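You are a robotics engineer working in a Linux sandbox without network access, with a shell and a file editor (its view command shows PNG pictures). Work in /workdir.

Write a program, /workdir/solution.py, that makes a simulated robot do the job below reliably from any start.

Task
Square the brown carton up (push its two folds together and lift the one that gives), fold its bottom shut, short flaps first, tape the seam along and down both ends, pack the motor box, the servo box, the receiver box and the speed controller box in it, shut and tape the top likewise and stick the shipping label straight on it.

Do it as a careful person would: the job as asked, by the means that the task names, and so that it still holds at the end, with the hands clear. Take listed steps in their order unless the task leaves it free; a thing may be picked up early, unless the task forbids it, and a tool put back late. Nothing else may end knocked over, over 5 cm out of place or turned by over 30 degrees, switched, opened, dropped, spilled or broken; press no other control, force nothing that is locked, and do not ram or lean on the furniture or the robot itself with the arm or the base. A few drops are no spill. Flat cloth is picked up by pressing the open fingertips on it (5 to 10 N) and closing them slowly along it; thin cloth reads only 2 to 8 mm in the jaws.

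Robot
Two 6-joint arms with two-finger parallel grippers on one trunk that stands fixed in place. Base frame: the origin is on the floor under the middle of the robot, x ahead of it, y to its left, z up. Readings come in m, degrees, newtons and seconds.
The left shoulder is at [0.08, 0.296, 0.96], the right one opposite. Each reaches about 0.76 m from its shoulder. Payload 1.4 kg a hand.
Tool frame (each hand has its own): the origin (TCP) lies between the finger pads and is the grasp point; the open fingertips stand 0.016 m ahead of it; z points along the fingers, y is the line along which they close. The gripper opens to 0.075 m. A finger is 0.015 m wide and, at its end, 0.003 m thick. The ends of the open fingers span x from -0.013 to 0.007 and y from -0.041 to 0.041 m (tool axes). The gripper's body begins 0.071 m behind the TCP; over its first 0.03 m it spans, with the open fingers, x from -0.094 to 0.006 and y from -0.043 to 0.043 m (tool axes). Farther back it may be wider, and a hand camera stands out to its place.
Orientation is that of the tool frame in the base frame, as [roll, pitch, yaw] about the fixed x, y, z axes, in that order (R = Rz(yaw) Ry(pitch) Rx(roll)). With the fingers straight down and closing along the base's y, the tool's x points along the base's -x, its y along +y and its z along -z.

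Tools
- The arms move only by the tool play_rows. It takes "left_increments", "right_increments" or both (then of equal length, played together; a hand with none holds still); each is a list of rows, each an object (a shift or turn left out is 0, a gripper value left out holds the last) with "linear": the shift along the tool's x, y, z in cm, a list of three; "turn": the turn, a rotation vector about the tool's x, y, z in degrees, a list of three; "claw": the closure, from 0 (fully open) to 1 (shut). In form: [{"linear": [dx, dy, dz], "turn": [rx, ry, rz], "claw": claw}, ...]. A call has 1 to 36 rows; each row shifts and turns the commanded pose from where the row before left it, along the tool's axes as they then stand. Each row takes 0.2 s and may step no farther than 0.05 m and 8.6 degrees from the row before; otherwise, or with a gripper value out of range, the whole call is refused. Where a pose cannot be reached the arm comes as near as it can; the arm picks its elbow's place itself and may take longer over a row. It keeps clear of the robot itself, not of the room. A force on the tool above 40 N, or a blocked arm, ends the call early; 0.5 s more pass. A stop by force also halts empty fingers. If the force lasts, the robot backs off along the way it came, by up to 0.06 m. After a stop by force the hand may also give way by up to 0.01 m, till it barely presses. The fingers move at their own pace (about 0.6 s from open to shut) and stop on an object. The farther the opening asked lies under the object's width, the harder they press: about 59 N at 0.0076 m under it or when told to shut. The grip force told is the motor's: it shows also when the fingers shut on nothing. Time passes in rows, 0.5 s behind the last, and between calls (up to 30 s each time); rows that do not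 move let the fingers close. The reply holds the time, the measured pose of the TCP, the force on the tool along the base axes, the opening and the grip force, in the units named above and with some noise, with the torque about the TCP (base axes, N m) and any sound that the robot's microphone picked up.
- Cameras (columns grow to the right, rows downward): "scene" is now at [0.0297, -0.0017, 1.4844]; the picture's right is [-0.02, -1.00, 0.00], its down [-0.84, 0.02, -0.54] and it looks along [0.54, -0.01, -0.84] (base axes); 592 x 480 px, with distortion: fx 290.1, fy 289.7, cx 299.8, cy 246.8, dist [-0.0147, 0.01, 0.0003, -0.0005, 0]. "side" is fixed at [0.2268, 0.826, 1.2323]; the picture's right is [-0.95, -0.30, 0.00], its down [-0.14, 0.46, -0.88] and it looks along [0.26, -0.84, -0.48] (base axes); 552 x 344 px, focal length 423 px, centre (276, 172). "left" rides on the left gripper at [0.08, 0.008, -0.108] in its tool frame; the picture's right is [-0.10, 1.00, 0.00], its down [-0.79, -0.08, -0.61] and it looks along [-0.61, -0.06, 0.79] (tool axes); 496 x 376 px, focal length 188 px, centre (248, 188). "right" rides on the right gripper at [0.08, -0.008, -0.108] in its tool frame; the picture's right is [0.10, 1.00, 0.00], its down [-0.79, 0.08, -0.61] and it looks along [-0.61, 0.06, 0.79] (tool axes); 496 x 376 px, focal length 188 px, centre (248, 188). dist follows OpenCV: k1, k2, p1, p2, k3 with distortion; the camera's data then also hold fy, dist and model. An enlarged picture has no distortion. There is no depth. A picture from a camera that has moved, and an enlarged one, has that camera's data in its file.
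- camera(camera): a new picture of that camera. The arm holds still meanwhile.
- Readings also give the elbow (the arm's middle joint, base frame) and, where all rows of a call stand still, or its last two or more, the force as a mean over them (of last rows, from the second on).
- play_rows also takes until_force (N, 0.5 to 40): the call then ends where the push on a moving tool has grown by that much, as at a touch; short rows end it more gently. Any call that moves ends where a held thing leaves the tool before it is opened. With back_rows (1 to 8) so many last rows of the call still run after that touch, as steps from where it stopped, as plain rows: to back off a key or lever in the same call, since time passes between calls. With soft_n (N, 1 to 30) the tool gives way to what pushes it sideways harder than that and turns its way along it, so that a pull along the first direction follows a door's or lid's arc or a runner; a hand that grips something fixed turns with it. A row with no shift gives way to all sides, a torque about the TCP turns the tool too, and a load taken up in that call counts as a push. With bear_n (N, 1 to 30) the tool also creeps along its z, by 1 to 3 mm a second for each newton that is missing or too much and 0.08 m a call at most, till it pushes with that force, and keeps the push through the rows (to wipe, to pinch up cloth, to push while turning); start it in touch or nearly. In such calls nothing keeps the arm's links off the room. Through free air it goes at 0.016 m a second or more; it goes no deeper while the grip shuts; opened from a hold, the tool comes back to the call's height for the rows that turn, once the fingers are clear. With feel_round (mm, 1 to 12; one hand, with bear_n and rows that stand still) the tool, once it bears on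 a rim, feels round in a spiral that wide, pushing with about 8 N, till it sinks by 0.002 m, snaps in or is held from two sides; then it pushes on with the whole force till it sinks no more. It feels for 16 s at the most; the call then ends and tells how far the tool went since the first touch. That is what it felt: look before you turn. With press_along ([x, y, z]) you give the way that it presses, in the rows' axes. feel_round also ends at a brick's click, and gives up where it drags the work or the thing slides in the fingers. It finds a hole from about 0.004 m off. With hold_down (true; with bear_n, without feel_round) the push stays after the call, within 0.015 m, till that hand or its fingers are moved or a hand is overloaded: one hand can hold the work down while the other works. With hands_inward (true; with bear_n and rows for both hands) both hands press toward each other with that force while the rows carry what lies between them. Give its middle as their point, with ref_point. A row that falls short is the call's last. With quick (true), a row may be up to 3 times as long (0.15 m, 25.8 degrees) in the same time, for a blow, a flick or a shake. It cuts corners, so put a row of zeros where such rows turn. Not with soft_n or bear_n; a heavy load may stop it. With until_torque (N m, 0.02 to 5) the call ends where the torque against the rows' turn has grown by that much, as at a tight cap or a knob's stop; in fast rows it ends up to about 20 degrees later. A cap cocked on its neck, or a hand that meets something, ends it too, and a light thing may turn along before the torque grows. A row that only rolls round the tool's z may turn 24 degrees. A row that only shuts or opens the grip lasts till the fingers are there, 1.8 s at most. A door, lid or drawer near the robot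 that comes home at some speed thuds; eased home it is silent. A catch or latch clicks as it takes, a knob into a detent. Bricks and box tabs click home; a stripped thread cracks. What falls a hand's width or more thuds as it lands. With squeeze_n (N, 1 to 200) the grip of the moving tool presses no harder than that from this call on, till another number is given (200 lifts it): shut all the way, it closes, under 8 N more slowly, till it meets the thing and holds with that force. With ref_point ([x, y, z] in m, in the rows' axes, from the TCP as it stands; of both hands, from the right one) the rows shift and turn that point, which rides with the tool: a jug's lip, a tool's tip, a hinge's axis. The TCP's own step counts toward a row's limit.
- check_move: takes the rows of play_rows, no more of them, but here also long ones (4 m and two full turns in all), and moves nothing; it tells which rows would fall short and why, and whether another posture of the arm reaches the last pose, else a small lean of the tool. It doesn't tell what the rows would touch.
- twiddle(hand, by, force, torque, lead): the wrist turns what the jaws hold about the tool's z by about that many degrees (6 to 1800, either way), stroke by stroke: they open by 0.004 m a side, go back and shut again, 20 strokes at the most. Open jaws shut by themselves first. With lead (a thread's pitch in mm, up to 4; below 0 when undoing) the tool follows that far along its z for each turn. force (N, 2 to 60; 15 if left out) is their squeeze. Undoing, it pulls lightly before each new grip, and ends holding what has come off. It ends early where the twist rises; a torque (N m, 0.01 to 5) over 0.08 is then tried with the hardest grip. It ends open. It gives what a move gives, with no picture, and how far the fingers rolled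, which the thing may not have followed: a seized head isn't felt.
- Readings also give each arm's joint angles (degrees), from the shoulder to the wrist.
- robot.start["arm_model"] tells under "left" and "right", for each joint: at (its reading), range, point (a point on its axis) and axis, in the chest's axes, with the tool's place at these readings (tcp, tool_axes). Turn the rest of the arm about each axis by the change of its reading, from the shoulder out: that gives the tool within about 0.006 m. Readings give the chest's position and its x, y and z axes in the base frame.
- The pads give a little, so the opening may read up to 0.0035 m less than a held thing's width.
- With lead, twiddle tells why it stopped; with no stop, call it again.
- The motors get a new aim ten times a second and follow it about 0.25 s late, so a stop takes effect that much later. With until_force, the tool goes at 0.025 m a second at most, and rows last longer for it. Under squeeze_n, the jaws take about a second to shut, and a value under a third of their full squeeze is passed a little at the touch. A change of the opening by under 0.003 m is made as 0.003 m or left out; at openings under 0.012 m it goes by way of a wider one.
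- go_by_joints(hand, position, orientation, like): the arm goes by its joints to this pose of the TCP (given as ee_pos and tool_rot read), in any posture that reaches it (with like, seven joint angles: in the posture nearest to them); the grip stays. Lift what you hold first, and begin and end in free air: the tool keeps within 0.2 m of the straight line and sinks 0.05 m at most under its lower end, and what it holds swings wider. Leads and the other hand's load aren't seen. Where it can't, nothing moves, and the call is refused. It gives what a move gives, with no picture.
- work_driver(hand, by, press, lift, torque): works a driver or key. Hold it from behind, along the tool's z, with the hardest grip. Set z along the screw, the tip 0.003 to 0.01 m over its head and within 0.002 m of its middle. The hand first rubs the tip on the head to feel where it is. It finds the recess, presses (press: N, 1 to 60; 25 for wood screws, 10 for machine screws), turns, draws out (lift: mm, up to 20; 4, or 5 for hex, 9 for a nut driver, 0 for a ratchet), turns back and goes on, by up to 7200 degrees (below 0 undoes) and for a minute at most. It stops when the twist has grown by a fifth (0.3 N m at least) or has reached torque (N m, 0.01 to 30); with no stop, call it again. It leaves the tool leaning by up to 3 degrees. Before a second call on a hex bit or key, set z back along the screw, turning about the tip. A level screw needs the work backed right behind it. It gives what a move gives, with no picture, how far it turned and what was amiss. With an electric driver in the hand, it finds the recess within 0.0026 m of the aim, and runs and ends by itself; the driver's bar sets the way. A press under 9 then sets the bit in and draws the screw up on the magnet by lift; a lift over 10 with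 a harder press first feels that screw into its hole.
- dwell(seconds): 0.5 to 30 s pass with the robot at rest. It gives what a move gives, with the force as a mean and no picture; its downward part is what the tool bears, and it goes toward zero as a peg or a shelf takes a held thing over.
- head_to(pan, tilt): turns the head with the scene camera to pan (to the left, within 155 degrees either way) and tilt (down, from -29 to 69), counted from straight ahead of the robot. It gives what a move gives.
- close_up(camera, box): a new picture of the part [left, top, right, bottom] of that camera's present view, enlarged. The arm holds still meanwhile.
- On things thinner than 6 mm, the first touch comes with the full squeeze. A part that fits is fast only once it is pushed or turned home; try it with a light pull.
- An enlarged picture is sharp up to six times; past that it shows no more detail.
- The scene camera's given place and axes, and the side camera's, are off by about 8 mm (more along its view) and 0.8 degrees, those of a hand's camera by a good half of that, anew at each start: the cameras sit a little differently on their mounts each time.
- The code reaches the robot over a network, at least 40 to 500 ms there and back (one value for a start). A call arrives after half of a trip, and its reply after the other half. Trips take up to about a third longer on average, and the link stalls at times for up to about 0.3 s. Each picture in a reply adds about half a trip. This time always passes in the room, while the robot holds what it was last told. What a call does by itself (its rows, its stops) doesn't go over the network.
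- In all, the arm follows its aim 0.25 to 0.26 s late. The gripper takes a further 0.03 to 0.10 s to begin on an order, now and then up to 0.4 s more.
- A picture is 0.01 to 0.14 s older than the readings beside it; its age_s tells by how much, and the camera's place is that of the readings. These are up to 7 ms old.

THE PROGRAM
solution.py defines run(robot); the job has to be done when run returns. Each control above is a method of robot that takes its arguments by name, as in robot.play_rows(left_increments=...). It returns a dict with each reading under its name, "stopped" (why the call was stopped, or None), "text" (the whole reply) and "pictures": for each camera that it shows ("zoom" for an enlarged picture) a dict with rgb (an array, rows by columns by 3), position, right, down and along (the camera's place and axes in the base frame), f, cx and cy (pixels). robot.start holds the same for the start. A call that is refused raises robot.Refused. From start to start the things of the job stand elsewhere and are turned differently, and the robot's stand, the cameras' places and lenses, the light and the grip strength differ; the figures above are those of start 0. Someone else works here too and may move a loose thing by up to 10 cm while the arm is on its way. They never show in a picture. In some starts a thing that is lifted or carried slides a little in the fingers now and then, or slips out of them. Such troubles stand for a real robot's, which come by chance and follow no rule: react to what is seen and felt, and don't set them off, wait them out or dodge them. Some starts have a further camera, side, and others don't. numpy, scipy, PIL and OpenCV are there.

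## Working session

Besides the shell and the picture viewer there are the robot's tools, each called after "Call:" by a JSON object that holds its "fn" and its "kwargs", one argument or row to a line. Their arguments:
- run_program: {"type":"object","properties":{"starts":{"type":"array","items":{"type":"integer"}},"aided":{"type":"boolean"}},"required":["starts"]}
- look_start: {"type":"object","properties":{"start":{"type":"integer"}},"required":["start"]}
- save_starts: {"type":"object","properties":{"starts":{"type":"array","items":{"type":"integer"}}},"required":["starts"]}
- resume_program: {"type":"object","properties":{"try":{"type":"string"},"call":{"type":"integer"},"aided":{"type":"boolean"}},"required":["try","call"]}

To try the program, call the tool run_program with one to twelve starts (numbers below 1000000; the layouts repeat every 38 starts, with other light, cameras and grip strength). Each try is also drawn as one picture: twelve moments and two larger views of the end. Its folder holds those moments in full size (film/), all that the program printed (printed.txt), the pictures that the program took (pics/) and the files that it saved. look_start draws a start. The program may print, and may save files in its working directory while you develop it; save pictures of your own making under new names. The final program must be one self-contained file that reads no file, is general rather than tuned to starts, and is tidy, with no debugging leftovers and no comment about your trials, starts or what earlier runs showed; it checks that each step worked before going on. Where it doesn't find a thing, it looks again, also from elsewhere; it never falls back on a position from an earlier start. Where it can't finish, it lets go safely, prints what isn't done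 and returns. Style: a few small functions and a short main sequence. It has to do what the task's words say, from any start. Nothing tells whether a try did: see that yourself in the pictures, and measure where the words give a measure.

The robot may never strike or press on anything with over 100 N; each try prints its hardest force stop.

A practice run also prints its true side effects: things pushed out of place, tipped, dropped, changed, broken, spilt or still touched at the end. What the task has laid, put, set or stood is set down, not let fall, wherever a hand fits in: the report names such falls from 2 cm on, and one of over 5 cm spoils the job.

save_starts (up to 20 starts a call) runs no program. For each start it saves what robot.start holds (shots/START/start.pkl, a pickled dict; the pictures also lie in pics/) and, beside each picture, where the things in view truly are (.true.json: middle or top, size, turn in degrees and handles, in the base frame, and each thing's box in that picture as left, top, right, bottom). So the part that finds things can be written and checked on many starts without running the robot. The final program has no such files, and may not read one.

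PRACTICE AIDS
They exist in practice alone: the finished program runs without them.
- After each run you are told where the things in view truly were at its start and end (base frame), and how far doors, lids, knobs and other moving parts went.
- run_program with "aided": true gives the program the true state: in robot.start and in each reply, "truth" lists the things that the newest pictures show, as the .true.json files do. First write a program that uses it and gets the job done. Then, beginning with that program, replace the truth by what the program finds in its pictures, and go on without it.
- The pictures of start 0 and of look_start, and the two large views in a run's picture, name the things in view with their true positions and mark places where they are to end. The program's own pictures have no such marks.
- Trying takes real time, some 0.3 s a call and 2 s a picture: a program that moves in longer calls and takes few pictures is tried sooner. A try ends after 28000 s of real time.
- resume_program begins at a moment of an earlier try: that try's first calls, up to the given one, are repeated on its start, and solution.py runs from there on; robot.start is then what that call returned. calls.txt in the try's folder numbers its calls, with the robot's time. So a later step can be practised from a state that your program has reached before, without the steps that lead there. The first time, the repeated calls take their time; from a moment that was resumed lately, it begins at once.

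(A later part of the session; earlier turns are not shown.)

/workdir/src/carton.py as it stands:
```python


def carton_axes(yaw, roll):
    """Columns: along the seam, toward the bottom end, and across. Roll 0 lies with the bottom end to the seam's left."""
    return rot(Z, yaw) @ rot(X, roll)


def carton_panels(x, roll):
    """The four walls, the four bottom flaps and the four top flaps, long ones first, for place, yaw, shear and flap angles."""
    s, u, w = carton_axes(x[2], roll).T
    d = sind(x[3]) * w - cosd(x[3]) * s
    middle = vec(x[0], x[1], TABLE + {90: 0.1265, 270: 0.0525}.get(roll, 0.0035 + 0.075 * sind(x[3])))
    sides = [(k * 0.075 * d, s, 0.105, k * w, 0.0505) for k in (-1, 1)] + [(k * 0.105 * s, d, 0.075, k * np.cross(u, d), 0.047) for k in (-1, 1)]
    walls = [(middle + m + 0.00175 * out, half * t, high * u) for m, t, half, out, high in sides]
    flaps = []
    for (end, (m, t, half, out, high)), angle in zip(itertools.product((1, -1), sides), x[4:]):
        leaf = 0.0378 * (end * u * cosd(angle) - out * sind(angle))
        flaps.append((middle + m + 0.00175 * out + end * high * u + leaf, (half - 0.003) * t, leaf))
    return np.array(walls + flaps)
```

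Call:
{"fn": "run_program", "kwargs": {
  "starts": [0,5,9,32,1,2,3,4,6,7,8,10],
  "aided": true
}}

```text
start 0: the program ran to its end; ended at 1150 s after 424 calls; force stops 0; side effects: none; picture: runs/100_start0/film.png
truly, at the start (base frame, m): brown carton middle [0.41, 0.22, 0.722], turned -4.0 degrees; motor box middle [0.406, 0.032, 0.739], turned -177.0 degrees; brown carton inside top [0.407, 0.175, 0.798], turned -4.0 degrees; servo box middle [0.434, -0.137, 0.735], turned -73.0 degrees; receiver box middle [0.612, -0.155, 0.732], turned -17.0 degrees; speed controller box middle [0.387, -0.302, 0.734], turned 140.0 degrees; shipping label middle [0.557, 0.403, 0.795], turned -95.0 degrees; brown carton left wall middle [0.38, 0.222, 0.728], turned to 2.0 degrees (shut 90.0, open 0.0); brown carton left top flap middle [0.387, 0.307, 0.728], turned to 0.0 degrees (shut 90.0, open 0.0); brown carton left bottom flap middle [0.374, 0.137, 0.728], turned to 0.0 degrees (shut 90.0, open 0.0); hexacopter third motor middle [0.462, -0.669, 1.048], turned to -0.0 degrees (shut 0.0, open 360.0); brown carton front top flap middle [0.417, 0.308, 0.722], turned to 0.0 degrees (shut 90.0, open 0.0); brown carton front bottom flap middle [0.404, 0.131, 0.722], turned to 0.0 degrees (shut 90.0, open 0.0); brown carton back wall middle [0.56, 0.208, 0.731], turned to 178.0 degrees (shut 90.0, open 0.0); brown carton back top flap middle [0.567, 0.297, 0.731], turned to 0.0 degrees (shut 90.0, open 0.0); brown carton back bottom flap middle [0.553, 0.12, 0.731], turned to 0.0 degrees (shut 90.0, open 0.0)
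truly, at the end (base frame, m): brown carton middle [0.439, -0.016, 0.772], turned -94.0 degrees; motor box middle [0.336, -0.364, 0.739], turned 166.0 degrees; brown carton inside top [0.363, -0.01, 0.728], turned -94.0 degrees; servo box middle [0.423, -0.393, 0.735], turned 15.0 degrees; receiver box middle [0.612, -0.155, 0.732], turned -17.0 degrees; speed controller box middle [0.387, -0.302, 0.734], turned 140.0 degrees; shipping label middle [0.557, 0.403, 0.795], turned -95.0 degrees; red tape gun middle [0.336, 0.478, 0.749], turned 96.0 degrees; hexacopter third motor middle [0.462, -0.669, 1.048], turned to -0.0 degrees (shut 0.0, open 360.0)
truly, parts that move: brown carton left wall turns from 90 (shut) to 0 (open) degrees: 2 at the start, 2 to 135 on the way, 90.5 at the end; brown carton left top flap turns from 90 (shut) to 0 (open) degrees: 0 at the start, -107.5 to 0.4 on the way, -60.8 at the end; brown carton left bottom flap turns from 90 (shut) to 0 (open) degrees: 0 at the start, 0 to 144.3 on the way, 89.9 at the end; hexacopter third motor turns from 0 (shut) to 360 (open) degrees: -0 at the start, -0 to -0 on the way, -0 at the end; brown carton front top flap turns from 90 (shut) to 0 (open) degrees: 0 at the start, -34.5 to 2.2 on the way, -17.4 at the end; brown carton front bottom flap turns from 90 (shut) to 0 (open) degrees: 0 at the start, 0 to 90.3 on the way, 90.2 at the end; brown carton back wall turns from 90 (shut) to 0 (open) degrees: 178 at the start, 45 to 178 on the way, 89.5 at the end; brown carton back top flap turns from 90 (shut) to 0 (open) degrees: 0 at the start, -22.6 to 3.7 on the way, -10.1 at the end
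Once more, since the servo box lies badly in the fingers.
FAILED in spread_long_flaps call 424 File "solution.py", line 1911, in run | File "solution.py", line 1392, in spread_long_flaps | File "solution.py", line 944, in persist | raise Trouble(what) | <run_path>.Trouble: the long top flaps do not stay open

start 5: the program ran to its end; ended at 508 s after 341 calls; force stops 0; side effects: none; picture: runs/100_start5/film.png
truly, at the start (base frame, m): brown carton middle [0.375, 0.185, 0.722], turned -90.0 degrees; motor box middle [0.511, -0.213, 0.739], turned -2.0 degrees; brown carton inside top [0.33, 0.185, 0.798], turned -90.0 degrees; servo box middle [0.253, -0.158, 0.735], turned 134.0 degrees; receiver box middle [0.382, -0.158, 0.732], turned 101.0 degrees; speed controller box middle [0.446, -0.342, 0.734], turned 11.0 degrees; shipping label middle [0.51, 0.38, 0.795], turned -90.0 degrees; brown carton back bottom flap middle [0.286, 0.035, 0.731], turned to 0.0 degrees (shut 90.0, open 0.0); brown carton back wall middle [0.375, 0.035, 0.731], turned to 178.0 degrees (shut 90.0, open 0.0); brown carton left bottom flap middle [0.29, 0.215, 0.728], turned to 0.0 degrees (shut 90.0, open 0.0); brown carton front bottom flap middle [0.286, 0.185, 0.722], turned to 0.0 degrees (shut 90.0, open 0.0); brown carton back top flap middle [0.464, 0.035, 0.731], turned to 0.0 degrees (shut 90.0, open 0.0); brown carton left wall middle [0.375, 0.215, 0.728], turned to 2.0 degrees (shut 90.0, open 0.0); brown carton left top flap middle [0.46, 0.215, 0.728], turned to 0.0 degrees (shut 90.0, open 0.0); brown carton front top flap middle [0.464, 0.185, 0.722], turned to 0.0 degrees (shut 90.0, open 0.0); label feeder middle [0.536, 0.38,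 0.757], turned -90.0 degrees
truly, at the end (base frame, m): brown carton middle [0.375, 0.185, 0.722], turned -90.0 degrees; motor box middle [0.343, -0.369, 0.739], turned -15.0 degrees; brown carton inside top [0.33, 0.185, 0.798], turned -90.0 degrees; servo box middle [0.262, -0.15, 0.735], turned 135.0 degrees; receiver box middle [0.382, -0.158, 0.732], turned 101.0 degrees; speed controller box middle [0.446, -0.342, 0.734], turned 11.0 degrees; shipping label middle [0.51, 0.38, 0.795], turned -90.0 degrees; hexacopter third motor middle [0.412, -0.719, 1.048], turned to -0.0 degrees (shut 0.0, open 360.0); red tape gun middle [0.409, 0.534, 0.749], turned 10.0 degrees
truly, parts that move: brown carton back bottom flap turns from 90 (shut) to 0 (open) degrees: 0 at the start, 0 to 0 on the way, 0 at the end; brown carton back wall turns from 90 (shut) to 0 (open) degrees: 178 at the start, 178 to 178 on the way, 178 at the end; brown carton left bottom flap turns from 90 (shut) to 0 (open) degrees: 0 at the start, 0 to 0 on the way, 0 at the end; brown carton front bottom flap turns from 90 (shut) to 0 (open) degrees: 0 at the start, 0 to 0 on the way, 0 at the end; brown carton back top flap turns from 90 (shut) to 0 (open) degrees: 0 at the start, 0 to 0 on the way, 0 at the end; brown carton left wall turns from 90 (shut) to 0 (open) degrees: 2 at the start, 2 to 2 on the way, 2 at the end; brown carton left top flap turns from 90 (shut) to 0 (open) degrees: 0 at the start, 0 to 0 on the way, 0 at the end; brown carton front top flap turns from 90 (shut) to 0 (open) degrees: 0 at the start, 0 to 0 on the way, 0 at the end
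Once more, since the servo box lies badly in the fingers.
Once more, since the servo box lies badly in the fingers.
Once more, since the servo box lies badly in the fingers.
Once more, since the servo box lies badly in the fingers.
Once more, since the servo box lies badly in the fingers.
Once more, since the servo box lies badly in the fingers.
Once more, since the servo box lies badly in the fingers.
Once more, since the servo box lies badly in the fingers.
FAILED in clear_table call 341 File "solution.py", line 1911, in run | File "solution.py", line 1120, in clear_table | File "solution.py", line 944, in persist | raise Trouble(what) | <run_path>.Trouble: there is no room for the carton

start 9: the program ran to its end; ended at 519 s after 344 calls; force stops 0; side effects: none; picture: runs/100_start9/film.png
truly, at the start (base frame, m): motor box middle [0.361, -0.326, 0.739], turned -53.0 degrees; brown carton inside top [0.358, 0.104, 0.798], turned -69.0 degrees; servo box middle [0.357, -0.216, 0.735], turned 59.0 degrees; receiver box middle [0.514, -0.197, 0.732], turned 80.0 degrees; speed controller box middle [0.62, 0.133, 0.734], turned -2.0 degrees; shipping label middle [0.581, 0.342, 0.795], turned -70.0 degrees; brown carton left bottom flap middle [0.31, 0.118, 0.728], turned to 0.0 degrees (shut 90.0, open 0.0); brown carton front bottom flap middle [0.317, 0.088, 0.722], turned to 0.0 degrees (shut 90.0, open 0.0); brown carton left wall middle [0.389, 0.148, 0.728], turned to 2.0 degrees (shut 90.0, open 0.0); brown carton back bottom flap middle [0.37, -0.052, 0.731], turned to 0.0 degrees (shut 90.0, open 0.0); brown carton right bottom flap middle [0.385, -0.079, 0.724], turned to -0.0 degrees (shut 90.0, open 0.0); brown carton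 left top flap middle [0.469, 0.178, 0.728], turned to 0.0 degrees (shut 90.0, open 0.0); brown carton front top flap middle [0.483, 0.151, 0.722], turned to 0.0 degrees (shut 90.0, open 0.0); brown carton back wall middle [0.453, -0.02, 0.731], turned to 178.0 degrees (shut 90.0, open 0.0); brown carton right wall middle [0.464, -0.049, 0.724], turned to 2.0 degrees (shut 90.0, open 0.0); brown carton back top flap middle [0.536, 0.011, 0.731], turned to 0.0 degrees (shut 90.0, open 0.0)
truly, at the end (base frame, m): motor box middle [0.364, -0.339, 0.739], turned -7.0 degrees; brown carton inside top [0.358, 0.104, 0.798], turned -69.0 degrees; servo box middle [0.383, -0.413, 0.735], turned 11.0 degrees; receiver box middle [0.29, -0.385, 0.732], turned 100.0 degrees; speed controller box middle [0.624, 0.126, 0.734], turned 5.0 degrees; shipping label middle [0.581, 0.342, 0.795], turned -70.0 degrees; hexacopter third motor middle [0.462, -0.719, 1.048], turned to -0.0 degrees (shut 0.0, open 360.0)
truly, parts that move: brown carton left bottom flap turns from 90 (shut) to 0 (open) degrees: 0 at the start, 0 to 0 on the way, 0 at the end; brown carton front bottom flap turns from 90 (shut) to 0 (open) degrees: 0 at the start, 0 to 0 on the way, 0 at the end; brown carton left wall turns from 90 (shut) to 0 (open) degrees: 2 at the start, 2 to 2 on the way, 2 at the end; brown carton back bottom flap turns from 90 (shut) to 0 (open) degrees: 0 at the start, 0 to 0 on the way, 0 at the end; brown carton right bottom flap turns from 90 (shut) to 0 (open) degrees: -0 at the start, -0 to -0 on the way, -0 at the end; brown carton left top flap turns from 90 (shut) to 0 (open) degrees: 0 at the start, 0 to 0 on the way, 0 at the end; brown carton front top flap turns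 from 90 (shut) to 0 (open) degrees: 0 at the start, 0 to 0 on the way, 0 at the end; brown carton back wall turns from 90 (shut) to 0 (open) degrees: 178 at the start, 178 to 178 on the way, 178 at the end
Once more, since the servo box lies badly in the fingers.
Once more, since the servo box lies badly in the fingers.
Once more, since the servo box lies badly in the fingers.
Once more, since the servo box lies badly in the fingers.
Once more, since the servo box lies badly in the fingers.
Once more, since the speed controller box lies badly in the fingers.
FAILED in clear_table call 344 File "solution.py", line 1911, in run | File "solution.py", line 1120, in clear_table | File "solution.py", line 944, in persist | raise Trouble(what) | <run_path>.Trouble: there is no room for the carton

start 32: the program ran to its end; ended at 1213 s after 401 calls; force stops 0; side effects: none; picture: runs/100_start32/film.png
truly, at the start (base frame, m): motor box middle [0.408, -0.312, 0.739], turned 15.0 degrees; brown carton inside top [0.48, 0.135, 0.798], turned -90.0 degrees; servo box middle [0.665, -0.29, 0.735], turned -96.0 degrees; receiver box middle [0.534, -0.333, 0.732], turned -133.0 degrees; speed controller box middle [0.722, 0.002, 0.734], turned 6.0 degrees; shipping label middle [0.66, 0.33, 0.795], turned -90.0 degrees; red tape gun middle [0.559, 0.484, 0.749], turned 10.0 degrees; brown carton left bottom flap middle [0.44, 0.165, 0.728], turned to 0.0 degrees (shut 90.0, open 0.0)
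truly, at the end (base frame, m): brown carton middle [0.475, 0.002, 0.772], turned -86.0 degrees; motor box middle [0.408, -0.312, 0.739], turned 15.0 degrees; brown carton inside top [0.399, -0.004, 0.728], turned -86.0 degrees; servo box middle [0.665, -0.29, 0.735], turned -96.0 degrees; receiver box middle [0.534, -0.333, 0.732], turned -133.0 degrees; speed controller box middle [0.722, 0.002, 0.734], turned 6.0 degrees; shipping label middle [0.66, 0.33, 0.795], turned -90.0 degrees; red tape gun middle [0.423, 0.471, 0.749], turned 89.0 degrees
truly, parts that move: brown carton left bottom flap turns from 90 (shut) to 0 (open) degrees: 0 at the start, 0 to 144.2 on the way, 89.9 at the end; brown carton front bottom flap turns from 90 (shut) to 0 (open) degrees: 0 at the start, 0 to 90.3 on the way, 90.2 at the end; brown carton left wall turns from 90 (shut) to 0 (open) degrees: 2 at the start, 2 to 135 on the way, 91.9 at the end; brown carton back bottom flap turns from 90 (shut) to 0 (open) degrees: 0 at the start, 0 to 90.3 on the way, 90 at the end; brown carton left top flap turns from 90 (shut) to 0 (open) degrees: 0 at the start, -107.2 to 0 on the way, -60.8 at the end; brown carton back wall turns from 90 (shut) to 0 (open) degrees: 178 at the start, 45 to 178 on the way, 88.1 at the end; brown carton front top flap turns from 90 (shut) to 0 (open) degrees: 0 at the start, -28.9 to 2.5 on the way, -14.1 at the end; brown carton right bottom flap turns from 90 (shut) to 0 (open) degrees: -0 at the start, -0 to 146.6 on the way, 89.9 at the end
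Once more, since the right hand cannot reach [ 0.54 -0.01  1.04].
FAILED in spread_long_flaps call 401 File "solution.py", line 1911, in run | File "solution.py", line 1392, in spread_long_flaps | File "solution.py", line 944, in persist | raise Trouble(what) | <run_path>.Trouble: the long top flaps do not stay open

start 1: the program ran to its end; ended at 722 s after 322 calls; force stops 0; side effects: none; picture: runs/100_start1/film.png
truly, at the start (base frame, m): brown carton middle [0.482, 0.095, 0.722], turned -60.0 degrees; motor box middle [0.394, -0.186, 0.739], turned 21.0 degrees; brown carton inside top [0.443, 0.072, 0.798], turned -60.0 degrees; servo box middle [0.595, -0.183, 0.735], turned 65.0 degrees; receiver box middle [0.707, -0.149, 0.732], turned 125.0 degrees; speed controller box middle [0.504, -0.313, 0.734], turned 29.0 degrees; shipping label middle [0.672, 0.355, 0.795], turned -110.0 degrees; hexacopter third motor middle [0.562, -0.719, 1.048], turned to -0.0 degrees (shut 0.0, open 360.0); red tape gun middle [0.561, 0.572, 0.749], turned 22.0 degrees
truly, at the end (base frame, m): brown carton middle [0.41, 0.093, 0.722], turned -90.0 degrees; motor box middle [0.385, -0.337, 0.739], turned -6.0 degrees; brown carton inside top [0.366, 0.093, 0.798], turned -90.0 degrees; servo box middle [0.612, -0.187, 0.735], turned 65.0 degrees; receiver box middle [0.707, -0.149, 0.732], turned 125.0 degrees; speed controller box middle [0.401, -0.409, 0.734], turned 12.0 degrees; shipping label middle [0.672, 0.355, 0.795], turned -110.0 degrees
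truly, parts that move: hexacopter third motor turns from 0 (shut) to 360 (open) degrees: -0 at the start, -0 to -0 on the way, -0 at the end; brown carton left wall turns from 90 (shut) to 0 (open) degrees: 2 at the start, 2 to 135 on the way, 77.2 at the end; brown carton left top flap turns from 90 (shut) to 0 (open) degrees: 0 at the start, 0 to 0 on the way, -0 at the end; brown carton left bottom flap turns from 90 (shut) to 0 (open) degrees: 0 at the start, 0 to 0 on the way, -0 at the end; brown carton front top flap turns from 90 (shut) to 0 (open) degrees: 0 at the start, 0 to 0.3 on the way, 0.3 at the end; brown carton front bottom flap turns from 90 (shut) to 0 (open) degrees: 0 at the start, 0 to 0.2 on the way, 0.2 at the end; brown carton back wall turns from 90 (shut) to 0 (open) degrees: 178 at the start, 45 to 178 on the way, 102.8 at the end; brown carton back top flap turns from 90 (shut) to 0 (open) degrees: 0 at the start, 0 to 0 on the way, 0 at the end
Once more, since the servo box lies badly in the fingers.
Once more, since the servo box lies badly in the fingers.
Once more, since the servo box lies badly in the fingers.
Once more, since the servo box is not in the fingers.
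FAILED in stand_up call 322 File "solution.py", line 1315, in stand_up | File "solution.py", line 1311, in roll_to | File "solution.py", line 944, in persist | raise Trouble(what) | <run_path>.Trouble: the carton does not tip over

start 2: the program ran to its end; ended at 492 s after 339 calls; force stops 0; side effects: none; picture: runs/100_start2/film.png
truly, at the start (base frame, m): motor box middle [0.435, -0.269, 0.739], turned -161.0 degrees; brown carton inside top [0.406, 0.05, 0.798], turned -83.0 degrees; servo box middle [0.303, -0.261, 0.735], turned -160.0 degrees; receiver box middle [0.531, -0.375, 0.732], turned 16.0 degrees; speed controller box middle [0.544, -0.277, 0.734], turned -4.0 degrees; shipping label middle [0.514, 0.271, 0.795], turned -90.0 degrees; brown carton left bottom flap middle [0.362, 0.074, 0.728], turned to 0.0 degrees (shut 90.0, open 0.0); brown carton front bottom flap middle [0.362, 0.044, 0.722], turned to 0.0 degrees (shut 90.0, open 0.0); brown carton left wall middle [0.446, 0.085, 0.728], turned to 2.0 degrees (shut 90.0, open 0.0); brown carton left top flap middle [0.53, 0.095, 0.728], turned to 0.0 degrees (shut 90.0, open 0.0); brown carton back bottom flap middle [0.38, -0.105, 0.731], turned to 0.0 degrees (shut 90.0, open 0.0); brown carton front top flap middle [0.538, 0.066, 0.722], turned to 0.0 degrees (shut 90.0, open 0.0); brown carton back wall middle [0.468, -0.094, 0.731], turned to 178.0 degrees (shut 90.0, open 0.0); label feeder middle [0.54, 0.271, 0.757], turned -90.0 degrees; brown carton right bottom flap middle [0.388, -0.134, 0.724], turned to -0.0 degrees (shut 90.0, open 0.0); brown carton right wall middle [0.472, -0.124, 0.724], turned to 2.0 degrees (shut 90.0, open 0.0)
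truly, at the end (base frame, m): brown carton middle [0.45, 0.055, 0.722], turned -83.0 degrees; motor box middle [0.371, -0.346, 0.739], turned 172.0 degrees; brown carton inside top [0.406, 0.05, 0.798], turned -83.0 degrees; servo box middle [0.295, -0.258, 0.735], turned -161.0 degrees; receiver box middle [0.467, -0.402, 0.732], turned 21.0 degrees; speed controller box middle [0.544, -0.277, 0.734], turned -4.0 degrees; shipping label middle [0.514, 0.271, 0.795], turned -90.0 degrees
truly, parts that move: brown carton left bottom flap turns from 90 (shut) to 0 (open) degrees: 0 at the start, 0 to 0 on the way, 0 at the end; brown carton front bottom flap turns from 90 (shut) to 0 (open) degrees: 0 at the start, 0 to 0 on the way, 0 at the end; brown carton left wall turns from 90 (shut) to 0 (open) degrees: 2 at the start, 2 to 2 on the way, 2 at the end; brown carton left top flap turns from 90 (shut) to 0 (open) degrees: 0 at the start, 0 to 0 on the way, 0 at the end; brown carton back bottom flap turns from 90 (shut) to 0 (open) degrees: 0 at the start, 0 to 0 on the way, 0 at the end; brown carton front top flap turns from 90 (shut) to 0 (open) degrees: 0 at the start, 0 to 0 on the way, 0 at the end; brown carton back wall turns from 90 (shut) to 0 (open) degrees: 178 at the start, 178 to 178 on the way, 178 at the end; brown carton right bottom flap turns from 90 (shut) to 0 (open) degrees: -0 at the start, -0 to -0 on the way, -0 at the end
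Once more, since the servo box lies badly in the fingers.
Once more, since the servo box lies badly in the fingers.
Once more, since the servo box lies badly in the fingers.
Once more, since the servo box lies badly in the fingers.
Once more, since the servo box lies badly in the fingers.
Once more, since the servo box lies badly in the fingers.
Once more, since the servo box lies badly in the fingers.
Once more, since the servo box lies badly in the fingers.
FAILED in clear_table call 339 File "solution.py", line 1911, in run | File "solution.py", line 1120, in clear_table | File "solution.py", line 944, in persist | raise Trouble(what) | <run_path>.Trouble: there is no room for the carton

start 3: the program ran to its end; ended at 1751 s after 744 calls; force stops 0; side effects: none; picture: runs/100_start3/film.png
truly, at the start (base frame, m): brown carton middle [0.387, 0.126, 0.722], turned -92.0 degrees; motor box middle [0.471, -0.307, 0.739], turned 123.0 degrees; brown carton inside top [0.342, 0.127, 0.798], turned -92.0 degrees; servo box middle [0.343, -0.164, 0.735], turned 8.0 degrees; receiver box middle [0.608, -0.124, 0.732], turned 57.0 degrees; speed controller box middle [0.339, -0.407, 0.734], turned -52.0 degrees; shipping label middle [0.576, 0.314, 0.795], turned -93.0 degrees; brown carton left bottom flap middle [0.303, 0.159, 0.728], turned to 0.0 degrees (shut 90.0, open 0.0); brown carton left wall middle [0.388, 0.156, 0.728], turned to 2.0 degrees (shut 90.0, open 0.0); brown carton front bottom flap middle [0.298, 0.129, 0.722], turned to 0.0 degrees (shut 90.0, open 0.0); brown carton left top flap middle [0.473, 0.153, 0.728], turned to 0.0 degrees (shut 90.0, open 0.0); brown carton front top flap middle [0.476, 0.122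, 0.722], turned to 0.0 degrees (shut 90.0, open 0.0); hexacopter third motor middle [0.462, -0.769, 1.048], turned to -0.0 degrees (shut 0.0, open 360.0); brown carton back bottom flap middle [0.292, -0.021, 0.731], turned to 0.0 degrees (shut 90.0, open 0.0); brown carton back wall middle [0.381, -0.024, 0.731], turned to 178.0 degrees (shut 90.0, open 0.0); brown carton back top flap middle [0.47, -0.027, 0.731], turned to 0.0 degrees (shut 90.0, open 0.0)
truly, at the end (base frame, m): brown carton middle [0.448, 0.003, 0.772], turned -90.0 degrees; motor box middle [0.377, -0.327, 0.739], turned 145.0 degrees; brown carton inside top [0.372, 0.004, 0.728], turned -90.0 degrees; servo box middle [0.4, 0.056, 0.742], turned 91.0 degrees; receiver box middle [0.608, -0.124, 0.732], turned 57.0 degrees; speed controller box middle [0.342, 0.058, 0.741], turned 89.0 degrees; shipping label middle [0.576, 0.314, 0.795], turned -93.0 degrees; brown carton back top flap middle [0.288, 0.004, 0.861], turned to -10.3 degrees (shut 90.0, open 0.0); brown carton front top flap middle [0.456, 0.003, 0.86], turned to -12.1 degrees (shut 90.0, open 0.0); brown carton left top flap middle [0.372, 0.143, 0.839], turned to -58.7 degrees (shut 90.0, open 0.0); brown carton right top flap middle [0.371, -0.137, 0.836], turned to -63.4 degrees (shut 90.0, open 0.0); brown carton back wall middle [0.295, 0.004, 0.772], turned to 90.2 degrees (shut 90.0, open 0.0); brown carton left wall middle [0.372, 0.11, 0.772], turned to 89.8 degrees (shut 90.0, open 0.0); brown carton right wall middle [0.371, -0.103, 0.772], turned to 89.8 degrees (shut 90.0, open 0.0); brown carton back bottom flap middle [0.333, 0.004, 0.722], turned to 90.0 degrees (shut 90.0, open 0.0); brown carton left bottom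 flap middle [0.372, 0.072, 0.725], turned to 89.7 degrees (shut 90.0, open 0.0)
truly, parts that move: brown carton left bottom flap turns from 90 (shut) to 0 (open) degrees: 0 at the start, 0 to 146.9 on the way, 89.7 at the end; brown carton left wall turns from 90 (shut) to 0 (open) degrees: 2 at the start, 2 to 135 on the way, 89.8 at the end; brown carton front bottom flap turns from 90 (shut) to 0 (open) degrees: 0 at the start, 0 to 90.3 on the way, 90 at the end; brown carton left top flap turns from 90 (shut) to 0 (open) degrees: 0 at the start, -103.8 to 0 on the way, -58.7 at the end; brown carton front top flap turns from 90 (shut) to 0 (open) degrees: 0 at the start, -26.2 to 4.4 on the way, -12.1 at the end; hexacopter third motor turns from 0 (shut) to 360 (open) degrees: -0 at the start, -0 to -0 on the way, -0 at the end; brown carton back bottom flap turns from 90 (shut) to 0 (open) degrees: 0 at the start, 0 to 90.3 on the way, 90 at the end; brown carton back wall turns from 90 (shut) to 0 (open) degrees: 178 at the start, 45 to 178 on the way, 90.2 at the end
Once more, since the servo box lies badly in the fingers.
Once more, since the servo box lies badly in the fingers.
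Once more, since the servo box lies badly in the fingers.
Once more, since the servo box lies badly in the fingers.
Once more, since the servo box lies badly in the fingers.
Once more, since the servo box lies badly in the fingers.
Once more, since the long flaps do not fold.
Once more, since the servo box lies badly in the fingers.
Once more, since the servo box lies badly in the fingers.
Once more, since the servo box lies badly in the fingers.
Once more, since the receiver box has been moved.
Once more, since the receiver box has been moved.
Once more, since the receiver box has been moved.
Once more, since the receiver box has been moved.
FAILED in pack call 744 File "solution.py", line 1911, in run | File "solution.py", line 1738, in pack | File "solution.py", line 944, in persist | raise Trouble(what) | <run_path>.Trouble: the receiver box does not get into the carton

start 4: the program ran to its end; ended at 1195 s after 434 calls; force stops 0; side effects: none; picture: runs/100_start4/film.png
truly, at the start (base frame, m): brown carton middle [0.496, 0.144, 0.722], turned -124.0 degrees; motor box middle [0.397, -0.259, 0.739], turned 49.0 degrees; brown carton inside top [0.459, 0.169, 0.798], turned -124.0 degrees; servo box middle [0.309, -0.24, 0.735], turned -89.0 degrees; receiver box middle [0.536, -0.251, 0.732], turned 135.0 degrees; speed controller box middle [0.35, -0.136, 0.734], turned -28.0 degrees; shipping label middle [0.58, 0.413, 0.795], turned -105.0 degrees; brown carton front bottom flap middle [0.422, 0.194, 0.722], turned to 0.0 degrees (shut 90.0, open 0.0); brown carton left bottom flap middle [0.442, 0.217, 0.728], turned to 0.0 degrees (shut 90.0, open 0.0); brown carton back bottom flap middle [0.338, 0.07, 0.731], turned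 to 0.0 degrees (shut 90.0, open 0.0); brown carton right bottom flap middle [0.324, 0.043, 0.724], turned to -0.0 degrees (shut 90.0, open 0.0); brown carton left wall middle [0.513, 0.169, 0.728], turned to 2.0 degrees (shut 90.0, open 0.0); brown carton right wall middle [0.395, -0.005, 0.724], turned to 2.0 degrees (shut 90.0, open 0.0); brown carton back wall middle [0.412, 0.02, 0.731], turned to 178.0 degrees (shut 90.0, open 0.0); brown carton back top flap middle [0.485, -0.029, 0.731], turned to 0.0 degrees (shut 90.0, open 0.0); brown carton left top flap middle [0.583, 0.122, 0.728], turned to 0.0 degrees (shut 90.0, open 0.0)
truly, at the end (base frame, m): brown carton middle [0.437, 0.001, 0.772], turned -89.0 degrees; motor box middle [0.37, -0.334, 0.739], turned -7.0 degrees; brown carton inside top [0.36, 0.0, 0.728], turned -89.0 degrees; servo box middle [0.309, -0.24, 0.735], turned -89.0 degrees; receiver box middle [0.29, -0.352, 0.732], turned 106.0 degrees; speed controller box middle [0.442, -0.375, 0.734], turned 48.0 degrees; shipping label middle [0.58, 0.413, 0.795], turned -105.0 degrees; red tape gun middle [0.343, 0.482, 0.749], turned 95.0 degrees; hexacopter third motor middle [0.462, -0.669, 1.048], turned to -0.0 degrees (shut 0.0, open 360.0)
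truly, parts that move: brown carton front bottom flap turns from 90 (shut) to 0 (open) degrees: 0 at the start, 0 to 90.3 on the way, 90.2 at the end; brown carton left bottom flap turns from 90 (shut) to 0 (open) degrees: 0 at the start, 0 to 143.7 on the way, 89.9 at the end; brown carton back bottom flap turns from 90 (shut) to 0 (open) degrees: 0 at the start, 0 to 90.3 on the way, 90 at the end; brown carton right bottom flap turns from 90 (shut) to 0 (open) degrees: -0 at the start, -0 to 142.3 on the way, 89.9 at the end; brown carton left wall turns from 90 (shut) to 0 (open) degrees: 2 at the start, 2 to 135 on the way, 90.5 at the end; brown carton right wall turns from 90 (shut) to 0 (open) degrees: 2 at the start, 2 to 135 on the way, 90.5 at the end; brown carton back wall turns from 90 (shut) to 0 (open) degrees: 178 at the start, 45 to 178 on the way, 89.5 at the end; brown carton back top flap turns from 90 (shut) to 0 (open) degrees: 0 at the start, -20.1 to 2.9 on the way, -8.7 at the end
Once more, since the receiver box is not in the fingers.
FAILED in spread_long_flaps call 434 File "solution.py", line 1911, in run | File "solution.py", line 1392, in spread_long_flaps | File "solution.py", line 944, in persist | raise Trouble(what) | <run_path>.Trouble: the long top flaps do not stay open

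start 6: the program ran to its end; ended at 452 s after 278 calls; force stops 0; side effects: spares radio broken; picture: runs/100_start6/film.png
truly, at the start (base frame, m): motor box middle [0.357, -0.333, 0.739], turned 47.0 degrees; brown carton inside top [0.32, 0.143, 0.798], turned -93.0 degrees; servo box middle [0.362, -0.428, 0.735], turned 142.0 degrees; receiver box middle [0.492, -0.326, 0.732], turned -115.0 degrees; speed controller box middle [0.286, -0.18, 0.734], turned 27.0 degrees; shipping label middle [0.519, 0.319, 0.795], turned -106.0 degrees; brown carton right wall middle [0.356, -0.039, 0.724], turned to 2.0 degrees (shut 90.0, open 0.0); brown carton back wall middle [0.358, -0.009, 0.731], turned to 178.0 degrees (shut 90.0, open 0.0); brown carton right top flap middle [0.441, -0.043, 0.724], turned to -0.0 degrees (shut 90.0, open 0.0); brown carton right bottom flap middle [0.272, -0.035, 0.724], turned to -0.0 degrees (shut 90.0, open 0.0); brown carton back top flap middle [0.446, -0.013, 0.731], turned to 0.0 degrees (shut 90.0, open 0.0); brown carton left bottom flap middle [0.281, 0.175, 0.728], turned to 0.0 degrees (shut 90.0, open 0.0); brown carton left wall middle [0.366, 0.171, 0.728], turned to 2.0 degrees (shut 90.0, open 0.0); brown carton front bottom flap middle [0.275, 0.145, 0.722], turned to 0.0 degrees (shut 90.0, open 0.0); brown carton back bottom flap middle [0.269, -0.005, 0.731], turned to 0.0 degrees (shut 90.0, open 0.0); brown carton left top flap middle [0.45, 0.167, 0.728], turned to 0.0 degrees (shut 90.0, open 0.0)
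truly, at the end (base frame, m): motor box middle [0.251, -0.374, 0.739], turned -82.0 degrees; brown carton inside top [0.32, 0.143, 0.798], turned -93.0 degrees; servo box middle [0.362, -0.428, 0.735], turned 142.0 degrees; receiver box middle [0.478, -0.4, 0.732], turned -135.0 degrees; speed controller box middle [0.286, -0.18, 0.734], turned 27.0 degrees; shipping label middle [0.519, 0.319, 0.795], turned -106.0 degrees; hexacopter third motor middle [0.412, -0.769, 1.048], turned to -0.0 degrees (shut 0.0, open 360.0)
truly, parts that move: brown carton right wall turns from 90 (shut) to 0 (open) degrees: 2 at the start, 2 to 2 on the way, 2 at the end; brown carton back wall turns from 90 (shut) to 0 (open) degrees: 178 at the start, 178 to 178 on the way, 178 at the end; brown carton right top flap turns from 90 (shut) to 0 (open) degrees: -0 at the start, -0 to -0 on the way, -0 at the end; brown carton right bottom flap turns from 90 (shut) to 0 (open) degrees: -0 at the start, -0 to -0 on the way, -0 at the end; brown carton back top flap turns from 90 (shut) to 0 (open) degrees: 0 at the start, 0 to 0 on the way, 0 at the end; brown carton left bottom flap turns from 90 (shut) to 0 (open) degrees: 0 at the start, 0 to 0 on the way, 0 at the end; brown carton left wall turns from 90 (shut) to 0 (open) degrees: 2 at the start, 2 to 2 on the way, 2 at the end; brown carton front bottom flap turns from 90 (shut) to 0 (open) degrees: 0 at the start, 0 to 0 on the way, 0 at the end
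Once more, since the receiver box has been moved.
Once more, since the receiver box has been moved.
Once more, since the receiver box has been moved.
Once more, since the receiver box has been moved.
Once more, since the receiver box has been moved.
FAILED in clear_table call 278 File "solution.py", line 1911, in run | File "solution.py", line 1120, in clear_table | File "solution.py", line 944, in persist | raise Trouble(what) | <run_path>.Trouble: there is no room for the carton

start 7: the program ran to its end; ended at 595 s after 333 calls; force stops 0; side effects: none; picture: runs/100_start7/film.png
truly, at the start (base frame, m): brown carton middle [0.526, -0.014, 0.722], turned -93.0 degrees; motor box middle [0.565, -0.395, 0.739], turned 45.0 degrees; brown carton inside top [0.482, -0.011, 0.798], turned -93.0 degrees; servo box middle [0.381, -0.485, 0.735], turned 108.0 degrees; receiver box middle [0.318, -0.225, 0.732], turned 52.0 degrees; speed controller box middle [0.431, -0.322, 0.734], turned 73.0 degrees; shipping label middle [0.52, 0.274, 0.795], turned -93.0 degrees; brown carton back bottom flap middle [0.43, -0.159, 0.731], turned to 0.0 degrees (shut 90.0, open 0.0); brown carton right wall middle [0.518, -0.194, 0.724], turned to 2.0 degrees (shut 90.0, open 0.0); brown carton back wall middle [0.519, -0.163, 0.731], turned to 178.0 degrees (shut 90.0, open 0.0); red tape gun middle [0.527, 0.456, 0.749], turned 16.0 degrees; brown carton right top flap middle [0.602, -0.198, 0.724], turned to -0.0 degrees (shut 90.0, open 0.0); label feeder middle [0.546, 0.273, 0.757], turned -93.0 degrees; brown carton back top flap middle [0.608, -0.168, 0.731], turned to 0.0 degrees (shut 90.0, open 0.0); brown carton front bottom flap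 middle [0.438, -0.009, 0.722], turned to 0.0 degrees (shut 90.0, open 0.0); brown carton left bottom flap middle [0.443, 0.021, 0.728], turned to 0.0 degrees (shut 90.0, open 0.0)
truly, at the end (base frame, m): brown carton middle [0.526, -0.014, 0.722], turned -93.0 degrees; motor box middle [0.565, -0.395, 0.739], turned 45.0 degrees; brown carton inside top [0.482, -0.011, 0.798], turned -93.0 degrees; servo box middle [0.381, -0.485, 0.735], turned 108.0 degrees; receiver box middle [0.337, -0.346, 0.732], turned -71.0 degrees; speed controller box middle [0.431, -0.322, 0.734], turned 73.0 degrees; shipping label middle [0.52, 0.274, 0.795], turned -93.0 degrees
truly, parts that move: brown carton back bottom flap turns from 90 (shut) to 0 (open) degrees: 0 at the start, 0 to 0 on the way, 0 at the end; brown carton right wall turns from 90 (shut) to 0 (open) degrees: 2 at the start, 2 to 2 on the way, 2 at the end; brown carton back wall turns from 90 (shut) to 0 (open) degrees: 178 at the start, 178 to 178 on the way, 178 at the end; brown carton right top flap turns from 90 (shut) to 0 (open) degrees: -0 at the start, -0 to -0 on the way, -0 at the end; brown carton back top flap turns from 90 (shut) to 0 (open) degrees: 0 at the start, 0 to 0 on the way, 0 at the end; brown carton front bottom flap turns from 90 (shut) to 0 (open) degrees: 0 at the start, 0 to 0 on the way, 0 at the end; brown carton left bottom flap turns from 90 (shut) to 0 (open) degrees: 0 at the start, 0 to 0 on the way, 0 at the end; brown carton left wall turns from 90 (shut) to 0 (open) degrees: 2 at the start, 2 to 2 on the way, 2 at the end
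FAILED in clear_table call 333 File "solution.py", line 1911, in run | File "solution.py", line 1120, in clear_table | File "solution.py", line 944, in persist | raise Trouble(what) | <run_path>.Trouble: there is no room for the carton

start 8: the program ran to its end; ended at 589 s after 357 calls; force stops 0; side effects: none; picture: runs/100_start8/film.png
truly, at the start (base frame, m): brown carton middle [0.464, 0.112, 0.722], turned -74.0 degrees; motor box middle [0.388, -0.332, 0.739], turned 112.0 degrees; brown carton inside top [0.421, 0.1, 0.798], turned -74.0 degrees; servo box middle [0.34, -0.089, 0.735], turned 87.0 degrees; receiver box middle [0.351, -0.216, 0.732], turned -48.0 degrees; speed controller box middle [0.587, -0.183, 0.734], turned 1.0 degrees; shipping label middle [0.543, 0.324, 0.795], turned -90.0 degrees; brown carton left bottom flap middle [0.374, 0.118, 0.728], turned to 0.0 degrees (shut 90.0, open 0.0); brown carton front bottom flap middle [0.379, 0.088, 0.722], turned to 0.0 degrees (shut 90.0, open 0.0); brown carton left wall middle [0.456, 0.141, 0.728], turned to 2.0 degrees (shut 90.0, open 0.0); brown carton back bottom flap middle [0.42, -0.056, 0.731], turned to 0.0 degrees (shut 90.0, open 0.0); brown carton left top flap middle [0.537, 0.165, 0.728], turned to 0.0 degrees (shut 90.0, open 0.0); brown carton front top flap middle [0.549, 0.137, 0.722], turned to 0.0 degrees (shut 90.0, open 0.0); brown carton back wall middle [0.506, -0.032, 0.731], turned to 178.0 degrees (shut 90.0, open 0.0); label feeder middle [0.569, 0.324, 0.757], turned -90.0 degrees; brown carton back top flap middle [0.591, -0.007, 0.731], turned to 0.0 degrees (shut 90.0, open 0.0)
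truly, at the end (base frame, m): brown carton middle [0.464, 0.112, 0.722], turned -74.0 degrees; motor box middle [0.369, -0.356, 0.739], turned 169.0 degrees; brown carton inside top [0.421, 0.1, 0.798], turned -74.0 degrees; servo box middle [0.341, -0.091, 0.735], turned 87.0 degrees; receiver box middle [0.351, -0.216, 0.732], turned -48.0 degrees; speed controller box middle [0.587, -0.183, 0.734], turned 1.0 degrees; shipping label middle [0.543, 0.324, 0.795], turned -90.0 degrees; hexacopter third motor middle [0.462, -0.769, 1.048], turned to -0.0 degrees (shut 0.0, open 360.0)
truly, parts that move: brown carton left bottom flap turns from 90 (shut) to 0 (open) degrees: 0 at the start, 0 to 0 on the way, 0 at the end; brown carton front bottom flap turns from 90 (shut) to 0 (open) degrees: 0 at the start, 0 to 0 on the way, 0 at the end; brown carton left wall turns from 90 (shut) to 0 (open) degrees: 2 at the start, 2 to 2 on the way, 2 at the end; brown carton back bottom flap turns from 90 (shut) to 0 (open) degrees: 0 at the start, 0 to 0 on the way, 0 at the end; brown carton left top flap turns from 90 (shut) to 0 (open) degrees: 0 at the start, 0 to 0 on the way, 0 at the end; brown carton front top flap turns from 90 (shut) to 0 (open) degrees: 0 at the start, 0 to 0 on the way, 0 at the end; brown carton back wall turns from 90 (shut) to 0 (open) degrees: 178 at the start, 178 to 178 on the way, 178 at the end; brown carton back top flap turns from 90 (shut) to 0 (open) degrees: 0 at the start, 0 to 0 on the way, 0 at the end
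Once more, since the servo box lies badly in the fingers.
Once more, since the servo box lies badly in the fingers.
Once more, since the servo box lies badly in the fingers.
Once more, since the servo box lies badly in the fingers.
Once more, since the servo box lies badly in the fingers.
Once more, since the servo box lies badly in the fingers.
Once more, since the servo box lies badly in the fingers.
Once more, since the servo box lies badly in the fingers.
FAILED in clear_table call 357 File "solution.py", line 1911, in run | File "solution.py", line 1120, in clear_table | File "solution.py", line 944, in persist | raise Trouble(what) | <run_path>.Trouble: there is no room for the carton

start 10: the program ran to its end; ended at 1067 s after 419 calls; force stops 0; side effects: none; picture: runs/100_start10/film.png
truly, at the start (base frame, m): motor box middle [0.378, -0.291, 0.739], turned 86.0 degrees; brown carton inside top [0.448, 0.113, 0.798], turned -104.0 degrees; servo box middle [0.295, -0.37, 0.735], turned 89.0 degrees; receiver box middle [0.389, -0.388, 0.732], turned 0.0 degrees; speed controller box middle [0.465, -0.21, 0.734], turned 2.0 degrees; shipping label middle [0.56, 0.33, 0.795], turned -90.0 degrees; brown carton right bottom flap middle [0.366, -0.052, 0.724], turned to -0.0 degrees (shut 90.0, open 0.0); brown carton right wall middle [0.449, -0.073, 0.724], turned to 2.0 degrees (shut 90.0, open 0.0); brown carton back bottom flap middle [0.37, -0.022, 0.731], turned to 0.0 degrees (shut 90.0, open 0.0); brown carton back wall middle [0.456, -0.043, 0.731], turned to 178.0 degrees (shut 90.0, open 0.0); red tape gun middle [0.459, 0.484, 0.749], turned 10.0 degrees; brown carton back top flap middle [0.542, -0.065, 0.731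], turned to 0.0 degrees (shut 90.0, open 0.0); brown carton front bottom flap middle [0.405, 0.123, 0.722], turned to 0.0 degrees (shut 90.0, open 0.0); label feeder middle [0.586, 0.33, 0.757], turned -90.0 degrees; brown carton left bottom flap middle [0.416, 0.152, 0.728], turned to 0.0 degrees (shut 90.0, open 0.0); brown carton left wall middle [0.499, 0.131, 0.728], turned to 2.0 degrees (shut 90.0, open 0.0)
truly, at the end (base frame, m): brown carton middle [0.39, 0.151, 0.846], turned -146.0 degrees; motor box middle [0.471, -0.343, 0.739], turned -155.0 degrees; brown carton inside top [0.433, 0.087, 0.891], turned -146.0 degrees; servo box middle [0.295, -0.37, 0.735], turned 89.0 degrees; receiver box middle [0.389, -0.388, 0.732], turned 0.0 degrees; speed controller box middle [0.371, -0.462, 0.734], turned 3.0 degrees; shipping label middle [0.56, 0.33, 0.795], turned -90.0 degrees; red tape gun middle [0.34, 0.486, 0.749], turned 96.0 degrees; hexacopter third motor middle [0.462, -0.769, 1.048], turned to -0.0 degrees (shut 0.0, open 360.0)
truly, parts that move: brown carton right bottom flap turns from 90 (shut) to 0 (open) degrees: -0 at the start, -0 to 144.8 on the way, 90 at the end; brown carton right wall turns from 90 (shut) to 0 (open) degrees: 2 at the start, 2 to 135 on the way, 91.8 at the end; brown carton back bottom flap turns from 90 (shut) to 0 (open) degrees: 0 at the start, 0 to 90.3 on the way, 90.3 at the end; brown carton back wall turns from 90 (shut) to 0 (open) degrees: 178 at the start, 45 to 178 on the way, 88.2 at the end; brown carton back top flap turns from 90 (shut) to 0 (open) degrees: 0 at the start, -3.4 to 2.3 on the way, 0.8 at the end; brown carton front bottom flap turns from 90 (shut) to 0 (open) degrees: 0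 at the start, 0 to 90.3 on the way, 90.3 at the end; brown carton left bottom flap turns from 90 (shut) to 0 (open) degrees: 0 at the start, 0 to 144.4 on the way, 90 at the end; brown carton left wall turns from 90 (shut) to 0 (open) degrees: 2 at the start, 2 to 135 on the way, 91.8 at the end
Once more, since the left hand cannot reach [0.67 0.24 1.03].
FAILED in tape_seam call 419 File "solution.py", line 1911, in run | File "solution.py", line 1671, in tape_seam | File "solution.py", line 944, in persist | raise Trouble(what) | <run_path>.Trouble: the tape does not hold
```

```bash
cd /workdir; ls; wc -l src/*; cat build.sh; ls runs | tail -20
```

```text
__pycache__
build.sh
exp
old
pics
runs
shots
solution.py
src
start0
tools
v
   150 src/base.py
    85 src/body.py
   199 src/boxes.py
    19 src/carton.py
    76 src/dev.py
   119 src/dev_old.py
   303 src/fold.py
   122 src/harness.py
    86 src/label.py
   203 src/look.py
   187 src/rig.py
   277 src/see.py
     3 src/steps.py
   315 src/tape.py
    75 src/vision0.py
  2219 total
#!/bin/sh
# build.sh [python line for the harness]
cd /workdir; cat src/base.py src/body.py src/see.py src/carton.py src/rig.py src/look.py src/boxes.py src/fold.py src/tape.py src/label.py src/steps.py src/harness.py > solution.py; echo "$1" >> solution.py; python3 -m py_compile solution.py; date
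092_start0
093_start0
094_start9
095_start9
096_start9
097_start9
098_start22
099_start22
100_start0
100_start1
100_start10
100_start2
100_start3
100_start32
100_start4
100_start5
100_start6
100_start7
100_start8
100_start9
```

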